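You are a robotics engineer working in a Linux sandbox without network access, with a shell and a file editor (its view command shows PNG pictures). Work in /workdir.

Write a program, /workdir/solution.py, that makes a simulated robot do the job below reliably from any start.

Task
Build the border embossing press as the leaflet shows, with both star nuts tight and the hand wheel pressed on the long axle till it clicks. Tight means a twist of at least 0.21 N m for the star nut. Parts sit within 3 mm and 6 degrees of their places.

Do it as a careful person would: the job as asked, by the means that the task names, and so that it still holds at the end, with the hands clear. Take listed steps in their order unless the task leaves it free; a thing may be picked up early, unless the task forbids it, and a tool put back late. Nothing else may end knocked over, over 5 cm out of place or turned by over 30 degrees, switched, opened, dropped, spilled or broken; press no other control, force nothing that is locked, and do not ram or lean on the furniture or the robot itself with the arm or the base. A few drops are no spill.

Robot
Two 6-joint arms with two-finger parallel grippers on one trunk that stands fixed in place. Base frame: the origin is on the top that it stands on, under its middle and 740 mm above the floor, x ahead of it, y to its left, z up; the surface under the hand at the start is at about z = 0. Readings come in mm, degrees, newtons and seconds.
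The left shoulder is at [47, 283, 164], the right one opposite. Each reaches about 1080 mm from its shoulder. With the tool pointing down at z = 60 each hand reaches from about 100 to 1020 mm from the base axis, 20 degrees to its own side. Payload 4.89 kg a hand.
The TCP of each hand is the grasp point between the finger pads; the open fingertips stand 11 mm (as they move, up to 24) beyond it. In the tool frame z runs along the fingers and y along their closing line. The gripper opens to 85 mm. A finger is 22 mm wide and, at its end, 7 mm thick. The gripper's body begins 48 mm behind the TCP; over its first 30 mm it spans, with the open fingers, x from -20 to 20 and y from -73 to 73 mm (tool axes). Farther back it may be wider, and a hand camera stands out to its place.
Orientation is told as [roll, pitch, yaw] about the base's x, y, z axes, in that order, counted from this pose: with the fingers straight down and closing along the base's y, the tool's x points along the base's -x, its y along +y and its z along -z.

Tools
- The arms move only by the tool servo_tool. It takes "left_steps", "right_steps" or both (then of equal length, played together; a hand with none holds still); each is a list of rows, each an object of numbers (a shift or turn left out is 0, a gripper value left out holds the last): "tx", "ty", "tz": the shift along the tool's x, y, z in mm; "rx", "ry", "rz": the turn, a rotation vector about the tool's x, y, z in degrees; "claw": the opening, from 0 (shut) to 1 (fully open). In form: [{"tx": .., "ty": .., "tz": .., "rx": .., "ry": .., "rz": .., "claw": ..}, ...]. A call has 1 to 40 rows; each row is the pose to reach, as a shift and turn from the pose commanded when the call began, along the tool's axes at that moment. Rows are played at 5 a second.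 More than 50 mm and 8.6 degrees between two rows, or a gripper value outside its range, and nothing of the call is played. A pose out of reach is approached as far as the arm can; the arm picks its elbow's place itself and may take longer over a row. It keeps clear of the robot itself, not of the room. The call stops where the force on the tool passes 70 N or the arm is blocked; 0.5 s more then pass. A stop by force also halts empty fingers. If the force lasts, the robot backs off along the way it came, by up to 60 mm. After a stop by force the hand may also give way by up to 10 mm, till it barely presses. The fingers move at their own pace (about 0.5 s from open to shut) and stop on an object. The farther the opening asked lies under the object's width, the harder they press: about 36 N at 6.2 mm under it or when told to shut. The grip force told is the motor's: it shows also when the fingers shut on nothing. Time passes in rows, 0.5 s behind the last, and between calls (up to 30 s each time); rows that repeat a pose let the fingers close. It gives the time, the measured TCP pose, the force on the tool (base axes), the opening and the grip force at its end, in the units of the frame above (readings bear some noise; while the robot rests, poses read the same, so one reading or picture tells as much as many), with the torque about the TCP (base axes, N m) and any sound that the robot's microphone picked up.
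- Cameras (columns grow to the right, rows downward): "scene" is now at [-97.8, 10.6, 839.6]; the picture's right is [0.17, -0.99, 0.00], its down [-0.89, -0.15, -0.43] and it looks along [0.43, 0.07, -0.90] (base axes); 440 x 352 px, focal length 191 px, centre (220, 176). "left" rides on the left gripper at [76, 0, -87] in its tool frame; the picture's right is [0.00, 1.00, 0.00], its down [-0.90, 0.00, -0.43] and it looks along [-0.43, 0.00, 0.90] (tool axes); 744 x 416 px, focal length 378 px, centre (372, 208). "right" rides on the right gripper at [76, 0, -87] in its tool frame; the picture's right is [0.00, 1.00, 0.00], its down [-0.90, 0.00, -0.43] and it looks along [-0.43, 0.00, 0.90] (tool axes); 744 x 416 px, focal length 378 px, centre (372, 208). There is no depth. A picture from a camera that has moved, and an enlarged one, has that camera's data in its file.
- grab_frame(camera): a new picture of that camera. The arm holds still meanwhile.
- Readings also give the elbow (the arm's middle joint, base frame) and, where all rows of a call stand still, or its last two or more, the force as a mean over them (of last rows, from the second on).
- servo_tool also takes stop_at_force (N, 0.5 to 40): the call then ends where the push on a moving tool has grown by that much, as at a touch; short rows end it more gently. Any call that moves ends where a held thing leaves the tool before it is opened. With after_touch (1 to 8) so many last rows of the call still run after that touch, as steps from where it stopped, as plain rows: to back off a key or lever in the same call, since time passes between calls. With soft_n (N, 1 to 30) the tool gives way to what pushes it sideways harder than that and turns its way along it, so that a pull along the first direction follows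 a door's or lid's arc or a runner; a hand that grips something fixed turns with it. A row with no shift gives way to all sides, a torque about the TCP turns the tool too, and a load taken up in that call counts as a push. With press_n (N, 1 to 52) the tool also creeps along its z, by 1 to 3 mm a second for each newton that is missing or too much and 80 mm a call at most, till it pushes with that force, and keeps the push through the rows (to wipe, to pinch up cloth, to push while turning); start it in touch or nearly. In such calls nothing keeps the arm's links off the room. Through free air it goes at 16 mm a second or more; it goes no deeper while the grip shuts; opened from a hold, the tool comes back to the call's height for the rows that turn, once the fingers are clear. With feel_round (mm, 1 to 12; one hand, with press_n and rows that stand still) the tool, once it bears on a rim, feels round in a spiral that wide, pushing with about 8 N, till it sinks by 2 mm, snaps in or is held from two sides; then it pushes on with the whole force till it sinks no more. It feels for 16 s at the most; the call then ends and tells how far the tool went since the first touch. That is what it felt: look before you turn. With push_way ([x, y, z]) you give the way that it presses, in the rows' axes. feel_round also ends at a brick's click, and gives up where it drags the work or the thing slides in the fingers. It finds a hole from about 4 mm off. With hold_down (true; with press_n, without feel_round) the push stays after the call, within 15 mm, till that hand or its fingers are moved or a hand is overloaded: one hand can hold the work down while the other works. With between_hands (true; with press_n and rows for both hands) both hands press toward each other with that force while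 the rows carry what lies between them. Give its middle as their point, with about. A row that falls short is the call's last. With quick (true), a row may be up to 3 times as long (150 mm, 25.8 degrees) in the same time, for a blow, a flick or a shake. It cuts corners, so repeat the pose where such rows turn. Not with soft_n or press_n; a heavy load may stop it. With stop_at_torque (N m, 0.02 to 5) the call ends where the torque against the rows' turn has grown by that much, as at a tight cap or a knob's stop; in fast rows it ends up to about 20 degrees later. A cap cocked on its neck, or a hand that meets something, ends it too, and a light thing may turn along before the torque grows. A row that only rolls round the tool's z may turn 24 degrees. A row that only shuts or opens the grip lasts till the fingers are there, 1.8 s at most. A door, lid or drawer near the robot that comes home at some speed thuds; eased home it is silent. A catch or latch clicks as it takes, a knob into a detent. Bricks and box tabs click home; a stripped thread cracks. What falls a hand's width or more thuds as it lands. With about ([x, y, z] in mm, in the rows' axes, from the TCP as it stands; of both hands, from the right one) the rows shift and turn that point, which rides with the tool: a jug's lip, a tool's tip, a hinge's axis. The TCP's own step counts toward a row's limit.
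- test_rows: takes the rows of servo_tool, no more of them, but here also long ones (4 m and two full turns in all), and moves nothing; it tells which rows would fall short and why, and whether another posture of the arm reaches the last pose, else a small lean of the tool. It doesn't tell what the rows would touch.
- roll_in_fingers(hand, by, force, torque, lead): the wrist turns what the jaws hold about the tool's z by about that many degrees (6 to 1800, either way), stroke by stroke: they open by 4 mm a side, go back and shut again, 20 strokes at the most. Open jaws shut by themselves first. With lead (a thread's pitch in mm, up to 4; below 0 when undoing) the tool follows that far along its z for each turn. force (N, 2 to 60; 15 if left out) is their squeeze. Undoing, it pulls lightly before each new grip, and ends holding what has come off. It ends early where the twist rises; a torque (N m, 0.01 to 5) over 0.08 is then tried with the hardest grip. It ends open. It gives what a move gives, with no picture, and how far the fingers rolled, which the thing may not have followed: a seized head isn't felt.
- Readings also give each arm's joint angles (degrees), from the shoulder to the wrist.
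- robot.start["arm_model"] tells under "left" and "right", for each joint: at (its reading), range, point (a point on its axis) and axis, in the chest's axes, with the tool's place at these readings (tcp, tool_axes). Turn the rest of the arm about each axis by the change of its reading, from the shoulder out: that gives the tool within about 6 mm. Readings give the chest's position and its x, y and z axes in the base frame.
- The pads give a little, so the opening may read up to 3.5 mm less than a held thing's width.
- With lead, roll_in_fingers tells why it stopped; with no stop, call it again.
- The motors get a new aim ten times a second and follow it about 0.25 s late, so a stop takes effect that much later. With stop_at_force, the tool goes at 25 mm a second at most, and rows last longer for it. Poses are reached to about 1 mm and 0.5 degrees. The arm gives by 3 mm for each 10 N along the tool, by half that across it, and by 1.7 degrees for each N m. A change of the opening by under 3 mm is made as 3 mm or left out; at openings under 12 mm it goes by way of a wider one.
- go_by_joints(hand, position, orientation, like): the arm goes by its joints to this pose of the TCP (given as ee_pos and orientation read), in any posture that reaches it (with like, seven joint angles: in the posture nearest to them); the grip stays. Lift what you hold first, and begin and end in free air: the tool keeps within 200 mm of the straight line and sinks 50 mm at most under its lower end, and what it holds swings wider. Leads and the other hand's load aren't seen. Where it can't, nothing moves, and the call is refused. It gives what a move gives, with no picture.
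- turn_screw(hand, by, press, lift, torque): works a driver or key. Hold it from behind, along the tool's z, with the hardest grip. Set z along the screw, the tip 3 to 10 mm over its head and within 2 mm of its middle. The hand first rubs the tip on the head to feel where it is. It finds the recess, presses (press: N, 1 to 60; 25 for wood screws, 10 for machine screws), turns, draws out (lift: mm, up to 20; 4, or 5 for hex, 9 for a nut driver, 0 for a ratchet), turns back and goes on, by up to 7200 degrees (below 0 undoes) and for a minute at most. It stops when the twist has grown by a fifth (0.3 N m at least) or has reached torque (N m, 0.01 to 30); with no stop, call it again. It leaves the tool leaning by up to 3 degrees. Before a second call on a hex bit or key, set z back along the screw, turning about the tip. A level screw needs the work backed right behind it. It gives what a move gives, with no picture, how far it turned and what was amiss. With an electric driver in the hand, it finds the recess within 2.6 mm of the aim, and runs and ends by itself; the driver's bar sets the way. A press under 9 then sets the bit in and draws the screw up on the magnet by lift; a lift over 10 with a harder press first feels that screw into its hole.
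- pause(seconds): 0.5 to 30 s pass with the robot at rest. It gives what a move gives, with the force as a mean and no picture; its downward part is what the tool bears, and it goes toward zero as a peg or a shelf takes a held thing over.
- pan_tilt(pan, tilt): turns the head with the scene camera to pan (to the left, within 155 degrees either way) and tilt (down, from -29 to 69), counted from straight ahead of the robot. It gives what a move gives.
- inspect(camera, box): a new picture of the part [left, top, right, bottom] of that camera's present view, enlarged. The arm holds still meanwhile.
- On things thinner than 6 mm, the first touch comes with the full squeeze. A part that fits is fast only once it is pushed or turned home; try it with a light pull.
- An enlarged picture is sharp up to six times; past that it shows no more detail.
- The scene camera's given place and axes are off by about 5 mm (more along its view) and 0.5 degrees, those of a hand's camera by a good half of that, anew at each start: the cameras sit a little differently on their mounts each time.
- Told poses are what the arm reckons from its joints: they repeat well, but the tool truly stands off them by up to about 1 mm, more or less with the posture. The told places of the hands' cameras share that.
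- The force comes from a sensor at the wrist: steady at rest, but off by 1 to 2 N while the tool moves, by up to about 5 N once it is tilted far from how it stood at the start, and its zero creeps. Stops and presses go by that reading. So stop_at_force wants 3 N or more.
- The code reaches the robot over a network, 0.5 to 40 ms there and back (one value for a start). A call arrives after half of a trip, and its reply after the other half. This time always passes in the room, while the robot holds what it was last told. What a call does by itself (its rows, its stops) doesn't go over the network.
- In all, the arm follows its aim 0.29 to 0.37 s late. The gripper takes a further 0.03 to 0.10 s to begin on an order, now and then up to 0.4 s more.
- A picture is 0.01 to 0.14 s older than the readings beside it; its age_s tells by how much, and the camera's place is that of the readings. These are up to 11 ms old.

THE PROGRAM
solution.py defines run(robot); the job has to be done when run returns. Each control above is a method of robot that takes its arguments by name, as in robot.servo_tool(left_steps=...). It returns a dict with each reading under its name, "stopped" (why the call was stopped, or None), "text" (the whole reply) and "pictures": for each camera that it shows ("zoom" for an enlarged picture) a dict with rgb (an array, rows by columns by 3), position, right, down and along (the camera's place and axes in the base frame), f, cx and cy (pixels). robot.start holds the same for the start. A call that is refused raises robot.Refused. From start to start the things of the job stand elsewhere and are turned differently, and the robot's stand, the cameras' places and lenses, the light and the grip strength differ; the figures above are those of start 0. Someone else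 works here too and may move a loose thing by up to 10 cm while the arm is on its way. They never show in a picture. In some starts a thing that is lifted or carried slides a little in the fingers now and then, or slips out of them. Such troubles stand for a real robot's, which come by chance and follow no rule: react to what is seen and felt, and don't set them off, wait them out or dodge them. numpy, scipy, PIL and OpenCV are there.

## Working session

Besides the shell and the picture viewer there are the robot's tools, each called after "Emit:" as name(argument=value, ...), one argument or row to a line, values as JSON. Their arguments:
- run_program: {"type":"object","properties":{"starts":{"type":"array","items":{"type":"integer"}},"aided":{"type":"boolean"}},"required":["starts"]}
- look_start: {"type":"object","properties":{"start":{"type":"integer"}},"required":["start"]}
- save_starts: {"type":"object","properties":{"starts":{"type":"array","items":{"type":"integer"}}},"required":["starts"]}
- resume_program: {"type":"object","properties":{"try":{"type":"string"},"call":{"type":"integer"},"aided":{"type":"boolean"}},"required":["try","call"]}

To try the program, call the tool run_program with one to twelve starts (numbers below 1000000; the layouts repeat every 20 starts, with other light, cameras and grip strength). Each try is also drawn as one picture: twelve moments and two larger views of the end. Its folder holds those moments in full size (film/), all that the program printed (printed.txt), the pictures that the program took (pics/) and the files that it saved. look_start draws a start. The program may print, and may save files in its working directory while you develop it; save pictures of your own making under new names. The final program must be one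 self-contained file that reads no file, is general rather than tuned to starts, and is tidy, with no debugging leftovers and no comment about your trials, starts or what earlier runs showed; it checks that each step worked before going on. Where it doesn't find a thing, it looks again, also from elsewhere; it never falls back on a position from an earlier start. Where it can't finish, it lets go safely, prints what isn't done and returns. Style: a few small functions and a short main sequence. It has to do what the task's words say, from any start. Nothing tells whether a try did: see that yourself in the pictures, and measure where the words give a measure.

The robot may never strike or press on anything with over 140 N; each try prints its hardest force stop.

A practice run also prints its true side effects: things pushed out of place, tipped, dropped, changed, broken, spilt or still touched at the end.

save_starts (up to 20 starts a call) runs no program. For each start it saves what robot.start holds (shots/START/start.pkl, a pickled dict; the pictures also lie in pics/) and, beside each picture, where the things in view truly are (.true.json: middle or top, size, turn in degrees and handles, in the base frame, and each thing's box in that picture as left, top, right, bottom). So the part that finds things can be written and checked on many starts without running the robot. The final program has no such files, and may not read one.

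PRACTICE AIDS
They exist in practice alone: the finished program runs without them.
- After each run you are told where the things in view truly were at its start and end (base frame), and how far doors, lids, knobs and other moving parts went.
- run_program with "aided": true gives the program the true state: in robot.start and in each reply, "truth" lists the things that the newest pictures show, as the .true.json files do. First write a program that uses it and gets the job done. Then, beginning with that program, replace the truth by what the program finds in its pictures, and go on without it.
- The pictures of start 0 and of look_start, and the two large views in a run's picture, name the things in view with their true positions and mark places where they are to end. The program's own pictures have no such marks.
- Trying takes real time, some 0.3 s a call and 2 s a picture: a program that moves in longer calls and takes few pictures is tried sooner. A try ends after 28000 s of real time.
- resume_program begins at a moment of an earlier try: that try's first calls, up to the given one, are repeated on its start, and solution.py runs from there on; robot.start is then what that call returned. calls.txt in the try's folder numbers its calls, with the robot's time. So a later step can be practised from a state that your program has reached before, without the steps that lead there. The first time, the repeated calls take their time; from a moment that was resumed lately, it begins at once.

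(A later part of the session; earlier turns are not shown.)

Emit:
run_program(
  starts=[152,153,154,160,161,162,163,164,165,166,167,168],
)

```text
start 152: the program ran to its end; ended at 1527 s after 710 calls; force stops 0; side effects: none; picture: runs/047_start152/film.png
truly, at the start (base frame, mm): brass block middle [340.0, 185.0, 17.0], turned -93.0 degrees; brass block middle [554.0, -285.0, 16.0], turned 136.0 degrees; white block middle [332.0, 393.0, 24.0], turned 117.0 degrees; white block middle [248.0, -122.0, 24.0], turned -67.0 degrees; black block middle [263.0, 280.0, 22.0], turned 39.0 degrees; black block middle [285.0, -204.0, 22.0], turned 151.0 degrees; rubber roller middle [490.0, 256.0, 24.0], turned 180.0 degrees; pattern roller middle [420.0, 265.0, 24.0], turned -180.0 degrees; top plate middle [490.0, -175.0, 21.0], turned -90.0 degrees; feed tray middle [460.0, -338.0, 34.0], turned -74.0 degrees; feed tray middle [412.0, 429.0, 34.0], turned -90.0 degrees; hand wheel middle [301.0, -294.0, 32.0], turned -141.0 degrees; star nut middle [373.0, -153.0, 17.0], turned -135.0 degrees; star nut middle [363.0, -327.0, 17.0], turned -105.0 degrees; press leaflet middle [678.0, 13.0, 133.0], turned -90.0 degrees; press frame middle [405.0, 50.0, 70.0], turned -90.0 degrees
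truly, at the end (base frame, mm): brass block middle [405.0, 104.0, 47.0], turned -90.0 degrees; white block middle [404.0, -3.0, 70.0], turned 90.0 degrees; black block middle [405.0, 103.0, 98.0], turned 90.0 degrees; black block middle [405.0, -3.0, 98.0], turned 90.0 degrees; rubber roller middle [404.0, 42.0, 55.0], turned 0.0 degrees; pattern roller middle [405.0, 50.0, 85.0], turned -180.0 degrees; top plate middle [404.0, 50.0, 116.0], turned -90.0 degrees; feed tray middle [355.0, 50.0, 52.0], turned -90.0 degrees; feed tray middle [454.0, 50.0, 52.0], turned -90.0 degrees; hand wheel middle [404.0, -27.0, 55.0], turned 180.0 degrees; star nut middle [425.0, 103.0, 128.0], turned -147.0 degrees; star nut middle [385.0, -3.0, 128.0], turned -101.0 degrees; napkin middle [430.0, 611.0, 27.0], its own corners [[329.0, 717.0, 45.0], [367.0, 580.0, 0.0], [522.0, 516.0, 8.0], [581.0, 597.0, 15.0]], 23% lying open; gold ribbon reel middle [696.0, -554.0, 30.0], turned 90.0 degrees; pink ribbon reel middle [700.0, -550.0, 10.0], turned 90.0 degrees
Hitch: the brass block has slipped.
The press is built.

start 153: the program ran to its end; ended at 1747 s after 775 calls; force stops 0; side effects: none; picture: runs/047_start153/film.png
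truly, at the start (base frame, mm): brass block middle [412.0, 223.0, 17.0], turned 80.0 degrees; brass block middle [404.0, -336.0, 17.0], turned 105.0 degrees; white block middle [288.0, 19.0, 24.0], turned -166.0 degrees; white block middle [232.0, -255.0, 24.0], turned -174.0 degrees; black block middle [250.0, 128.0, 22.0], turned 144.0 degrees; rubber roller middle [490.0, 106.0, 24.0], turned 180.0 degrees; pattern roller middle [420.0, 115.0, 24.0], turned -180.0 degrees; top plate middle [490.0, -325.0, 21.0], turned -90.0 degrees; feed tray middle [375.0, -537.0, 24.0], turned -95.0 degrees; feed tray middle [537.0, 247.0, 34.0], turned -166.0 degrees; hand wheel middle [301.0, -444.0, 32.0], turned -141.0 degrees; star nut middle [546.0, -267.0, 17.0], turned 92.0 degrees; star nut middle [527.0, -462.0, 17.0], turned -112.0 degrees; press leaflet middle [678.0, -121.0, 133.0], turned -88.0 degrees; press frame middle [405.0, -100.0, 70.0], turned -90.0 degrees; blue project board middle [385.0, -100.0, 9.0], turned -90.0 degrees
truly, at the end (base frame, mm): brass block middle [405.0, -46.0, 47.0], turned 90.0 degrees; brass block middle [405.0, -153.0, 47.0], turned 90.0 degrees; white block middle [405.0, -46.0, 70.0], turned 90.0 degrees; white block middle [405.0, -153.0, 70.0], turned -90.0 degrees; black block middle [405.0, -47.0, 98.0], turned 90.0 degrees; rubber roller middle [405.0, -108.0, 55.0], turned -179.0 degrees; pattern roller middle [405.0, -100.0, 85.0], turned -180.0 degrees; top plate middle [405.0, -100.0, 116.0], turned 91.0 degrees; feed tray middle [355.0, -99.0, 52.0], turned 90.0 degrees; feed tray middle [455.0, -100.0, 52.0], turned -90.0 degrees; hand wheel middle [406.0, -177.0, 55.0], turned -180.0 degrees; star nut middle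 [425.0, -47.0, 128.0], turned 84.0 degrees; star nut middle [385.0, -153.0, 128.0], turned -109.0 degrees; napkin middle [431.0, 461.0, 27.0], its own corners [[329.0, 567.0, 45.0], [367.0, 430.0, 0.0], [522.0, 365.0, 8.0], [581.0, 446.0, 15.0]], 23% lying open; patterned paper pad middle [665.0, 540.0, 5.0], turned -83.0 degrees
The press is built.

start 154: the program ran to its end; ended at 1473 s after 646 calls; force stops 0; side effects: none; picture: runs/047_start154/film.png
truly, at the start (base frame, mm): brass block middle [563.0, -153.0, 13.0], turned -128.0 degrees; white block middle [201.0, 259.0, 15.0], turned 155.0 degrees; white block middle [255.0, -47.0, 24.0], turned -134.0 degrees; black block middle [316.0, 405.0, 22.0], turned 112.0 degrees; black block middle [219.0, -345.0, 13.0], turned 105.0 degrees; rubber roller middle [490.0, 306.0, 24.0], turned 180.0 degrees; pattern roller middle [420.0, 315.0, 24.0], turned -180.0 degrees; top plate middle [490.0, -125.0, 21.0], turned -90.0 degrees; feed tray middle [449.0, -287.0, 34.0], turned -17.0 degrees; feed tray middle [535.0, 545.0, 24.0], turned -94.0 degrees; hand wheel middle [301.0, -244.0, 32.0], turned -141.0 degrees; star nut middle [418.0, -57.0, 17.0], turned -132.0 degrees; press leaflet middle [683.0, 96.0, 133.0], turned -90.0 degrees; press frame middle [405.0, 100.0, 70.0], turned -90.0 degrees; blue project board middle [385.0, 100.0, 9.0], turned -90.0 degrees; teal ribbon reel middle [720.0, -400.0, 10.0], turned 90.0 degrees
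truly, at the end (base frame, mm): brass block middle [404.0, 154.0, 47.0], turned -90.0 degrees; white block middle [405.0, 154.0, 70.0], turned -90.0 degrees; white block middle [404.0, 48.0, 70.0], turned -90.0 degrees; black block middle [404.0, 154.0, 98.0], turned 90.0 degrees; black block middle [405.0, 47.0, 98.0], turned -90.0 degrees; rubber roller middle [405.0, 93.0, 55.0], turned -180.0 degrees; pattern roller middle [404.0, 101.0, 85.0], turned 0.0 degrees; top plate middle [405.0, 101.0, 116.0], turned -90.0 degrees; feed tray middle [454.0, 101.0, 52.0], turned -90.0 degrees; feed tray middle [354.0, 100.0, 52.0], turned 90.0 degrees; hand wheel middle [405.0, 24.0, 55.0], turned 0.0 degrees; star nut middle [424.0, 154.0, 128.0], turned -144.0 degrees; star nut middle [385.0, 47.0, 128.0], turned -175.0 degrees; napkin middle [431.0, 661.0, 27.0], its own corners [[330.0, 768.0, 44.0], [366.0, 628.0, 0.0], [523.0, 564.0, 6.0], [581.0, 646.0, 15.0]], 23% lying open; gold ribbon reel middle [696.0, -504.0, 30.0], turned 90.0 degrees; pink ribbon reel middle [700.0, -500.0, 10.0], turned 90.0 degrees
The press is built.

start 160: the program ran to its end; ended at 1417 s after 621 calls; force stops 0; side effects: none; picture: runs/047_start160/film.png
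truly, at the start (base frame, mm): white block middle [269.0, -58.0, 24.0], turned -64.0 degrees; white block middle [283.0, -160.0, 24.0], turned 161.0 degrees; black block middle [223.0, 291.0, 22.0], turned 176.0 degrees; black block middle [200.0, -195.0, 22.0], turned 129.0 degrees; rubber roller middle [440.0, 256.0, 24.0], turned 180.0 degrees; pattern roller middle [370.0, 265.0, 24.0], turned -180.0 degrees; top plate middle [440.0, -175.0, 21.0], turned -90.0 degrees; feed tray middle [330.0, -286.0, 34.0], turned 6.0 degrees; feed tray middle [300.0, 384.0, 34.0], turned -19.0 degrees; hand wheel middle [251.0, -294.0, 32.0], turned -141.0 degrees; star nut middle [469.0, -44.0, 17.0], turned -40.0 degrees; star nut middle [416.0, -289.0, 17.0], turned 39.0 degrees; press leaflet middle [624.0, 102.0, 133.0], turned -91.0 degrees; press frame middle [355.0, 50.0, 70.0], turned -90.0 degrees; teal ribbon reel middle [670.0, -450.0, 10.0], turned 90.0 degrees; blue project board middle [335.0, 50.0, 9.0], turned -90.0 degrees
truly, at the end (base frame, mm): brass block middle [354.0, 104.0, 47.0], turned -90.0 degrees; white block middle [354.0, -2.0, 70.0], turned 90.0 degrees; black block middle [354.0, 104.0, 98.0], turned -90.0 degrees; black block middle [354.0, -2.0, 98.0], turned 90.0 degrees; rubber roller middle [354.0, 43.0, 55.0], turned 0.0 degrees; pattern roller middle [354.0, 50.0, 85.0], turned -180.0 degrees; top plate middle [355.0, 50.0, 116.0], turned -90.0 degrees; feed tray middle [404.0, 51.0, 52.0], turned 90.0 degrees; feed tray middle [305.0, 50.0, 52.0], turned -90.0 degrees; hand wheel middle [353.0, -26.0, 55.0], turned 0.0 degrees; star nut middle [374.0, 104.0, 128.0], turned -61.0 degrees; star nut middle [334.0, -2.0, 128.0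], turned 54.0 degrees; napkin middle [381.0, 611.0, 27.0], its own corners [[279.0, 717.0, 45.0], [317.0, 580.0, 0.0], [472.0, 515.0, 8.0], [531.0, 596.0, 15.0]], 23% lying open; gold ribbon reel middle [646.0, -554.0, 30.0], turned 90.0 degrees; pink ribbon reel middle [650.0, -550.0, 10.0], turned 90.0 degrees; teal ribbon reel middle [670.0, -450.0, 10.0], turned 90.0 degrees
The press is built.

start 161: the program ran to its end; ended at 1847 s after 797 calls; force stops 0; side effects: none; picture: runs/047_start161/film.png
truly, at the start (base frame, mm): brass block middle [290.0, 135.0, 17.0], turned -93.0 degrees; brass block middle [290.0, -135.0, 17.0], turned -87.0 degrees; white block middle [206.0, 149.0, 24.0], turned -37.0 degrees; white block middle [238.0, -125.0, 24.0], turned -40.0 degrees; black block middle [161.0, 231.0, 19.0], turned -84.0 degrees; rubber roller middle [440.0, 206.0, 24.0], turned 180.0 degrees; pattern roller middle [370.0, 215.0, 24.0], turned -180.0 degrees; top plate middle [440.0, -225.0, 21.0], turned -90.0 degrees; feed tray middle [360.0, -371.0, 34.0], turned 143.0 degrees; feed tray middle [436.0, 380.0, 34.0], turned 146.0 degrees; hand wheel middle [251.0, -344.0, 32.0], turned -141.0 degrees; press leaflet middle [633.0, -16.0, 133.0], turned -90.0 degrees; press frame middle [355.0, 0.0, 70.0], turned -90.0 degrees; blue project board middle [335.0, 0.0, 9.0], turned -90.0 degrees; teal ribbon reel middle [670.0, -500.0, 10.0], turned 90.0 degrees
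truly, at the end (base frame, mm): black block middle [355.0, 53.0, 98.0], turned 90.0 degrees; rubber roller middle [355.0, -9.0, 55.0], turned 0.0 degrees; pattern roller middle [355.0, -1.0, 85.0], turned 0.0 degrees; top plate middle [440.0, -225.0, 21.0], turned -90.0 degrees; feed tray middle [360.0, -371.0, 34.0], turned 143.0 degrees; feed tray middle [436.0, 380.0, 34.0], turned 146.0 degrees; star nut middle [370.0, -152.0, 17.0], turned -14.0 degrees; star nut middle [365.0, -268.0, 17.0], turned -95.0 degrees; napkin middle [381.0, 561.0, 27.0], its own corners [[279.0, 667.0, 45.0], [317.0, 530.0, 0.0], [472.0, 465.0, 8.0], [531.0, 546.0, 15.0]], 23% lying open; gold ribbon reel middle [646.0, -604.0, 30.0], turned 90.0 degrees; patterned paper pad middle [615.0, 640.0, 5.0], turned -83.0 degrees; pink ribbon reel middle [650.0, -600.0, 10.0], turned 90.0 degrees; teal ribbon reel middle [670.0, -500.0, 10.0], turned 90.0 degrees
Hitch: the black block was not where it had been.
Hitch: the black block has moved.
Hitch: the black block has moved.
Hitch: the fingers missed the black block.
Hitch: the fingers missed the black block.
Hitch: the black block has moved.
Hitch: the black block has moved.
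Hitch: the black block has moved.
Hitch: the black block has moved.
Hitch: the black block has moved.
Hitch: the fingers missed the black block.
Hitch: the black block has moved.
Not done: black block, feed tray, feed tray, top plate, star nut, star nut, hand wheel.

start 162: the program ran to its end; ended at 1709 s after 763 calls; force stops 0; side effects: none; picture: runs/047_start162/film.png
truly, at the start (base frame, mm): brass block middle [522.0, 346.0, 11.0], turned 28.0 degrees; brass block middle [448.0, -277.0, 17.0], turned 7.0 degrees; white block middle [193.0, 227.0, 24.0], turned -49.0 degrees; white block middle [198.0, -68.0, 24.0], turned 49.0 degrees; black block middle [265.0, 261.0, 22.0], turned -17.0 degrees; black block middle [195.0, -169.0, 22.0], turned 53.0 degrees; rubber roller middle [440.0, 256.0, 24.0], turned 180.0 degrees; pattern roller middle [370.0, 265.0, 24.0], turned -180.0 degrees; top plate middle [440.0, -175.0, 21.0], turned -90.0 degrees; feed tray middle [356.0, -336.0, 34.0], turned -70.0 degrees; feed tray middle [331.0, 420.0, 34.0], turned 10.0 degrees; hand wheel middle [251.0, -294.0, 32.0], turned -141.0 degrees; star nut middle [425.0, -66.0, 17.0], turned 100.0 degrees; star nut middle [343.0, -198.0, 17.0], turned 89.0 degrees; press leaflet middle [621.0, 71.0, 133.0], turned -91.0 degrees; press frame middle [355.0, 50.0, 70.0], turned -90.0 degrees
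truly, at the end (base frame, mm): white block middle [355.0, 104.0, 70.0], turned -90.0 degrees; white block middle [354.0, -2.0, 70.0], turned 90.0 degrees; black block middle [354.0, 104.0, 98.0], turned -90.0 degrees; black block middle [354.0, -3.0, 98.0], turned 90.0 degrees; rubber roller middle [354.0, 43.0, 55.0], turned 0.0 degrees; pattern roller middle [354.0, 51.0, 85.0], turned -180.0 degrees; top plate middle [355.0, 51.0, 116.0], turned -90.0 degrees; feed tray middle [304.0, 50.0, 52.0], turned -90.0 degrees; feed tray middle [404.0, 51.0, 52.0], turned -90.0 degrees; hand wheel middle [355.0, -26.0, 55.0], turned 0.0 degrees; star nut middle [374.0, 104.0, 128.0], turned 25.0 degrees; star nut middle [335.0, -3.0, 128.0], turned 34.0 degrees; napkin middle [381.0, 611.0, 27.0], its own corners [[279.0, 717.0, 45.0], [317.0, 580.0, 0.0], [472.0, 515.0, 8.0], [531.0, 596.0, 15.0]], 23% lying open; gold ribbon reel middle [646.0, -554.0, 30.0], turned 90.0 degrees; pink ribbon reel middle [650.0, -550.0, 10.0], turned 90.0 degrees; teal ribbon reel middle [670.0, -450.0, 10.0], turned 90.0 degrees
Hitch: the brass block has slipped.
The press is built.

start 163: the program ran to its end; ended at 1421 s after 642 calls; force stops 0; side effects: none; picture: runs/047_start163/film.png
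truly, at the start (base frame, mm): white block middle [302.0, 269.0, 24.0], turned -18.0 degrees; white block middle [237.0, -21.0, 24.0], turned 99.0 degrees; black block middle [237.0, 312.0, 22.0], turned -97.0 degrees; black block middle [282.0, -300.0, 19.0], turned -34.0 degrees; rubber roller middle [490.0, 306.0, 24.0], turned 180.0 degrees; pattern roller middle [420.0, 315.0, 24.0], turned -180.0 degrees; top plate middle [490.0, -125.0, 21.0], turned -90.0 degrees; feed tray middle [445.0, -245.0, 34.0], turned -90.0 degrees; feed tray middle [477.0, 444.0, 34.0], turned -131.0 degrees; hand wheel middle [301.0, -244.0, 32.0], turned -141.0 degrees; press leaflet middle [674.0, 98.0, 133.0], turned -88.0 degrees; press frame middle [405.0, 100.0, 70.0], turned -90.0 degrees; blue project board middle [385.0, 100.0, 9.0], turned -90.0 degrees; napkin middle [430.0, 661.0, 27.0], its own corners [[328.0, 767.0, 45.0], [367.0, 630.0, 0.0], [522.0, 566.0, 8.0], [581.0, 647.0, 15.0]], 23% lying open; teal ribbon reel middle [720.0, -400.0, 10.0], turned 90.0 degrees
truly, at the end (base frame, mm): brass block middle [404.0, 154.0, 47.0], turned 90.0 degrees; white block middle [404.0, 154.0, 70.0], turned -90.0 degrees; white block middle [405.0, 48.0, 70.0], turned 91.0 degrees; black block middle [404.0, 154.0, 98.0], turned -89.0 degrees; black block middle [404.0, 48.0, 98.0], turned -89.0 degrees; rubber roller middle [405.0, 93.0, 55.0], turned -180.0 degrees; pattern roller middle [404.0, 101.0, 85.0], turned 1.0 degrees; top plate middle [405.0, 101.0, 116.0], turned -90.0 degrees; feed tray middle [454.0, 101.0, 52.0], turned -90.0 degrees; feed tray middle [355.0, 101.0, 52.0], turned -90.0 degrees; hand wheel middle [405.0, 24.0, 55.0], turned 170.0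 degrees; star nut middle [424.0, 154.0, 128.0], turned 42.0 degrees; star nut middle [385.0, 48.0, 128.0], turned 65.0 degrees; napkin middle [430.0, 661.0, 27.0], its own corners [[328.0, 767.0, 45.0], [367.0, 630.0, 0.0], [522.0, 566.0, 8.0], [581.0, 647.0, 15.0]], 23% lying open; gold ribbon reel middle [696.0, -504.0, 30.0], turned 90.0 degrees; pink ribbon reel middle [700.0, -500.0, 10.0], turned 90.0 degrees
The press is built.

start 164: the program ran to its end; ended at 1371 s after 609 calls; force stops 0; side effects: none; picture: runs/047_start164/film.png
truly, at the start (base frame, mm): brass block middle [391.0, 375.0, 17.0], turned -172.0 degrees; white block middle [279.0, -117.0, 24.0], turned 101.0 degrees; white block middle [281.0, -190.0, 24.0], turned -176.0 degrees; black block middle [272.0, 252.0, 22.0], turned 134.0 degrees; black block middle [305.0, -301.0, 22.0], turned 21.0 degrees; rubber roller middle [490.0, 206.0, 24.0], turned 180.0 degrees; pattern roller middle [420.0, 215.0, 24.0], turned -180.0 degrees; top plate middle [490.0, -225.0, 21.0], turned -90.0 degrees; feed tray middle [497.0, -369.0, 34.0], turned 80.0 degrees; feed tray middle [497.0, 333.0, 34.0], turned -115.0 degrees; hand wheel middle [301.0, -344.0, 32.0], turned -141.0 degrees; press leaflet middle [677.0, -38.0, 133.0], turned -90.0 degrees; press frame middle [405.0, 0.0, 70.0], turned -90.0 degrees; blue project board middle [385.0, 0.0, 9.0], turned -90.0 degrees; teal ribbon reel middle [720.0, -500.0, 10.0], turned 90.0 degrees
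truly, at the end (base frame, mm): brass block middle [405.0, 54.0, 47.0], turned 90.0 degrees; white block middle [405.0, 54.0, 70.0], turned 90.0 degrees; white block middle [404.0, -53.0, 70.0], turned 90.0 degrees; black block middle [405.0, 54.0, 98.0], turned 90.0 degrees; black block middle [404.0, -53.0, 98.0], turned 90.0 degrees; rubber roller middle [405.0, -8.0, 55.0], turned 0.0 degrees; pattern roller middle [405.0, 0.0, 85.0], turned 180.0 degrees; top plate middle [405.0, 1.0, 116.0], turned -90.0 degrees; feed tray middle [355.0, 1.0, 52.0], turned 90.0 degrees; feed tray middle [454.0, 0.0, 52.0], turned -90.0 degrees; hand wheel middle [405.0, -77.0, 55.0], turned 180.0 degrees; star nut middle [425.0, 53.0, 128.0], turned 88.0 degrees; star nut middle [385.0, -53.0, 128.0], turned -118.0 degrees; napkin middle [431.0, 561.0, 27.0], its own corners [[329.0, 667.0, 45.0], [367.0, 530.0, 0.0], [522.0, 465.0, 8.0], [581.0, 546.0, 15.0]], 23% lying open; gold ribbon reel middle [696.0, -604.0, 30.0], turned 90.0 degrees
The press is built.

start 165: the program ran to its end; ended at 1677 s after 759 calls; force stops 0; side effects: none; picture: runs/047_start165/film.png
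truly, at the start (base frame, mm): brass block middle [524.0, 389.0, 17.0], turned 110.0 degrees; brass block middle [358.0, -200.0, 17.0], turned -9.0 degrees; white block middle [216.0, 148.0, 20.0], turned 80.0 degrees; white block middle [232.0, -137.0, 24.0], turned 127.0 degrees; black block middle [298.0, 350.0, 22.0], turned 39.0 degrees; black block middle [206.0, -373.0, 11.0], turned -4.0 degrees; rubber roller middle [490.0, 206.0, 24.0], turned 180.0 degrees; pattern roller middle [420.0, 215.0, 24.0], turned -180.0 degrees; top plate middle [490.0, -225.0, 21.0], turned -90.0 degrees; feed tray middle [546.0, -360.0, 34.0], turned -179.0 degrees; feed tray middle [388.0, 333.0, 34.0], turned -23.0 degrees; hand wheel middle [301.0, -344.0, 32.0], turned -141.0 degrees; star nut middle [529.0, -62.0, 17.0], turned 28.0 degrees; star nut middle [357.0, -308.0, 17.0], turned 146.0 degrees; press leaflet middle [665.0, -40.0, 133.0], turned -90.0 degrees; press frame middle [405.0, 0.0, 70.0], turned -90.0 degrees
truly, at the end (base frame, mm): brass block middle [404.0, -53.0, 47.0], turned 90.0 degrees; brass block middle [405.0, 53.0, 47.0], turned -90.0 degrees; white block middle [405.0, 53.0, 70.0], turned 90.0 degrees; white block middle [404.0, -53.0, 70.0], turned 89.0 degrees; black block middle [404.0, 53.0, 98.0], turned -90.0 degrees; rubber roller middle [405.0, -8.0, 55.0], turned 0.0 degrees; pattern roller middle [405.0, -1.0, 85.0], turned 179.0 degrees; top plate middle [405.0, 0.0, 116.0], turned -90.0 degrees; feed tray middle [355.0, 0.0, 52.0], turned -90.0 degrees; feed tray middle [454.0, 0.0, 52.0], turned -90.0 degrees; hand wheel middle [404.0, -77.0, 55.0], turned 0.0 degrees; star nut middle [425.0, 53.0, 128.0], turned 137.0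 degrees; star nut middle [384.0, -53.0, 128.0], turned 157.0 degrees; napkin middle [431.0, 561.0, 27.0], its own corners [[329.0, 667.0, 45.0], [367.0, 530.0, 0.0], [522.0, 465.0, 8.0], [581.0, 546.0, 15.0]], 23% lying open; gold ribbon reel middle [696.0, -604.0, 30.0], turned 90.0 degrees
Hitch: the star nut has slipped.
Hitch: the hand wheel doesn't come free.
The press is built.

start 166: the program ran to its end; ended at 1480 s after 662 calls; force stops 0; side effects: none; picture: runs/047_start166/film.png
truly, at the start (base frame, mm): white block middle [248.0, 215.0, 24.0], turned -106.0 degrees; white block middle [259.0, -62.0, 24.0], turned 76.0 degrees; black block middle [287.0, 339.0, 22.0], turned -126.0 degrees; black block middle [237.0, -399.0, 13.0], turned -140.0 degrees; rubber roller middle [490.0, 256.0, 24.0], turned 180.0 degrees; pattern roller middle [420.0, 265.0, 24.0], turned -180.0 degrees; top plate middle [490.0, -175.0, 21.0], turned -90.0 degrees; feed tray middle [399.0, -307.0, 34.0], turned -170.0 degrees; feed tray middle [495.0, 414.0, 34.0], turned 176.0 degrees; hand wheel middle [301.0, -294.0, 32.0], turned -141.0 degrees; star nut middle [528.0, -76.0, 17.0], turned 168.0 degrees; star nut middle [565.0, -217.0, 13.0], turned -108.0 degrees; press leaflet middle [672.0, 62.0, 133.0], turned -90.0 degrees; press frame middle [405.0, 50.0, 70.0], turned -90.0 degrees; blue project board middle [385.0, 50.0, 9.0], turned -90.0 degrees; teal ribbon reel middle [720.0, -450.0, 10.0], turned 90.0 degrees
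truly, at the end (base frame, mm): brass block middle [405.0, 104.0, 47.0], turned 90.0 degrees; white block middle [405.0, 104.0, 70.0], turned -90.0 degrees; white block middle [405.0, -3.0, 70.0], turned 90.0 degrees; black block middle [405.0, 103.0, 98.0], turned -90.0 degrees; black block middle [405.0, -3.0, 98.0], turned 90.0 degrees; rubber roller middle [405.0, 43.0, 55.0], turned 0.0 degrees; pattern roller middle [405.0, 50.0, 85.0], turned -180.0 degrees; top plate middle [405.0, 51.0, 116.0], turned -90.0 degrees; feed tray middle [454.0, 50.0, 52.0], turned -90.0 degrees; feed tray middle [355.0, 50.0, 52.0], turned 90.0 degrees; hand wheel middle [405.0, -26.0, 55.0], turned 1.0 degrees; star nut middle [424.0, 103.0, 128.0], turned 125.0 degrees; star nut middle [385.0, -3.0, 128.0], turned 7.0 degrees; napkin middle [431.0, 611.0, 27.0], its own corners [[329.0, 717.0, 45.0], [367.0, 580.0, 0.0], [522.0, 515.0, 8.0], [581.0, 596.0, 15.0]], 23% lying open; gold ribbon reel middle [696.0, -554.0, 30.0], turned 90.0 degrees; pink ribbon reel middle [700.0, -550.0, 10.0], turned 90.0 degrees
The press is built.

start 167: the program ran to its end; ended at 1612 s after 710 calls; force stops 0; side effects: none; picture: runs/047_start167/film.png
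truly, at the start (base frame, mm): brass block middle [324.0, -158.0, 17.0], turned 71.0 degrees; white block middle [219.0, 82.0, 24.0], turned 46.0 degrees; black block middle [271.0, 532.0, 22.0], turned 24.0 degrees; black block middle [188.0, -229.0, 13.0], turned 34.0 degrees; rubber roller middle [440.0, 406.0, 24.0], turned 180.0 degrees; pattern roller middle [370.0, 415.0, 24.0], turned -180.0 degrees; top plate middle [440.0, -25.0, 21.0], turned -90.0 degrees; feed tray middle [417.0, -182.0, 34.0], turned 95.0 degrees; feed tray middle [543.0, 521.0, 21.0], turned -79.0 degrees; hand wheel middle [251.0, -144.0, 32.0], turned -141.0 degrees; star nut middle [377.0, 87.0, 17.0], turned -157.0 degrees; star nut middle [328.0, -108.0, 17.0], turned 176.0 degrees; napkin middle [381.0, 761.0, 27.0], its own corners [[279.0, 867.0, 45.0], [317.0, 730.0, 0.0], [472.0, 665.0, 8.0], [531.0, 746.0, 15.0]], 23% lying open; press leaflet middle [619.0, 154.0, 133.0], turned -89.0 degrees; press frame middle [355.0, 200.0, 70.0], turned -90.0 degrees; blue project board middle [335.0, 200.0, 9.0], turned -90.0 degrees
truly, at the end (base frame, mm): brass block middle [354.0, 254.0, 47.0], turned 90.0 degrees; white block middle [355.0, 148.0, 70.0], turned -89.0 degrees; white block middle [354.0, 254.0, 70.0], turned 90.0 degrees; black block middle [354.0, 254.0, 98.0], turned -90.0 degrees; black block middle [355.0, 147.0, 98.0], turned -90.0 degrees; rubber roller middle [355.0, 193.0, 55.0], turned -180.0 degrees; pattern roller middle [354.0, 201.0, 85.0], turned -179.0 degrees; top plate middle [354.0, 201.0, 116.0], turned -90.0 degrees; feed tray middle [305.0, 200.0, 52.0], turned 90.0 degrees; feed tray middle [404.0, 201.0, 52.0], turned -89.0 degrees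; hand wheel middle [355.0, 124.0, 55.0], turned 0.0 degrees; star nut middle [374.0, 254.0, 128.0], turned 89.0 degrees; star nut middle [335.0, 148.0, 128.0], turned 148.0 degrees; gold ribbon reel middle [646.0, -404.0, 30.0], turned 90.0 degrees; napkin middle [381.0, 761.0, 27.0], its own corners [[279.0, 867.0, 45.0], [317.0, 730.0, 0.0], [472.0, 665.0, 8.0], [531.0, 746.0, 15.0]], 23% lying open; pink ribbon reel middle [650.0, -400.0, 10.0], turned 90.0 degrees
The press is built.

start 168: the program ran to its end; ended at 1451 s after 644 calls; force stops 0; side effects: none; picture: runs/047_start168/film.png
truly, at the start (base frame, mm): brass block middle [541.0, -207.0, 17.0], turned -51.0 degrees; black block middle [316.0, 452.0, 22.0], turned 29.0 degrees; black block middle [233.0, -94.0, 22.0], turned 23.0 degrees; rubber roller middle [490.0, 356.0, 24.0], turned 180.0 degrees; pattern roller middle [420.0, 365.0, 24.0], turned -180.0 degrees; top plate middle [490.0, -75.0, 21.0], turned -90.0 degrees; feed tray middle [427.0, -237.0, 34.0], turned -54.0 degrees; feed tray middle [379.0, 479.0, 34.0], turned -1.0 degrees; hand wheel middle [301.0, -194.0, 32.0], turned -141.0 degrees; star nut middle [527.0, 120.0, 17.0], turned -60.0 degrees; star nut middle [368.0, -161.0, 17.0], turned 43.0 degrees; press frame middle [405.0, 150.0, 70.0], turned -90.0 degrees; press leaflet middle [671.0, 159.0, 133.0], turned -89.0 degrees; blue project board middle [385.0, 150.0, 9.0], turned -90.0 degrees; napkin middle [431.0, 711.0, 27.0], its own corners [[329.0, 817.0, 45.0], [367.0, 680.0, 0.0], [522.0, 615.0, 8.0], [581.0, 696.0, 15.0]], 23% lying open
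truly, at the end (base frame, mm): brass block middle [405.0, 204.0, 47.0], turned 90.0 degrees; white block middle [405.0, 204.0, 70.0], turned -90.0 degrees; white block middle [405.0, 97.0, 70.0], turned -90.0 degrees; black block middle [405.0, 204.0, 98.0], turned -90.0 degrees; black block middle [405.0, 97.0, 98.0], turned 90.0 degrees; rubber roller middle [404.0, 143.0, 55.0], turned 0.0 degrees; pattern roller middle [405.0, 151.0, 85.0], turned -180.0 degrees; top plate middle [405.0, 151.0, 116.0], turned -90.0 degrees; feed tray middle [354.0, 151.0, 52.0], turned -90.0 degrees; feed tray middle [455.0, 151.0, 52.0], turned -90.0 degrees; hand wheel middle [405.0, 74.0, 55.0], turned 0.0 degrees; star nut middle [424.0, 203.0, 128.0], turned -66.0 degrees; star nut middle [385.0, 97.0, 128.0], turned 33.0 degrees; napkin middle [431.0, 711.0, 27.0], its own corners [[329.0, 817.0, 45.0], [367.0, 680.0, 0.0], [522.0, 615.0, 8.0], [581.0, 696.0, 15.0]], 23% lying open; gold ribbon reel middle [696.0, -454.0, 30.0], turned 90.0 degrees; pink ribbon reel middle [700.0, -450.0, 10.0], turned 90.0 degrees
The press is built.
```

```bash
cd /workdir; ls; ls runs | tail -20; wc -l src/*.py; cat dev/lg.sh; ls runs/047_start161 | head -50
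```

```text
__pycache__
dev
pics
runs
shots
solution.py
src
start0
tab.py
view
046_start152
046_start153
046_start154
046_start155
046_start156
046_start157
046_start158
046_start159
047_start152
047_start153
047_start154
047_start160
047_start161
047_start162
047_start163
047_start164
047_start165
047_start166
047_start167
047_start168
    94 src/10_base.py
   111 src/20_solid.py
   114 src/25_parts.py
   149 src/30_fit.py
   166 src/35_search.py
   230 src/40_arm.py
   357 src/50_bench.py
   281 src/60_plan.py
   202 src/70_shop.py
   427 src/80_build.py
  2131 total
#!/bin/bash
# lg.sh run [from [to]]: the log without the routine lines
f=$(ls -d /workdir/runs/$1*/ | head -1)log.txt
awk -v a=${2:-0} -v b=${3:-99999} '{n=substr($1,2)+0; if(n>=a&&n<=b) print}' $f | grep -vE "${X:-  frame |  part |  error }" | sed -E 's/; the commanded pose.*//; s/, / /g; s/\.0\b//g; s/# test_rows (left|right).*\(row [0-9]+: ([^;]*).*/# test \1 \2/' | cut -c1-${W:-190} | uniq -c -f1 | sed -E 's/^ +1 //; s/^ +([0-9]+) /\1x /'
calls.txt
film
film.png
k092.jpg
k095.jpg
k107.jpg
k111.jpg
k117.jpg
k125.jpg
k128.jpg
k140.jpg
k145.jpg
k151.jpg
k160.jpg
k163.jpg
k175.jpg
k180.jpg
k185.jpg
k193.jpg
k196.jpg
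k208.jpg
k214.jpg
k219.jpg
k228.jpg
k231.jpg
k244.jpg
k250.jpg
k256.jpg
k265.jpg
k268.jpg
k281.jpg
k287.jpg
k292.jpg
k300.jpg
k303.jpg
k315.jpg
k320.jpg
k326.jpg
k338.jpg
k553.jpg
k556.jpg
k575.jpg
k580.jpg
k597.jpg
k600.jpg
k623.jpg
k626.jpg
k651.jpg
k656.jpg
k673.jpg
```

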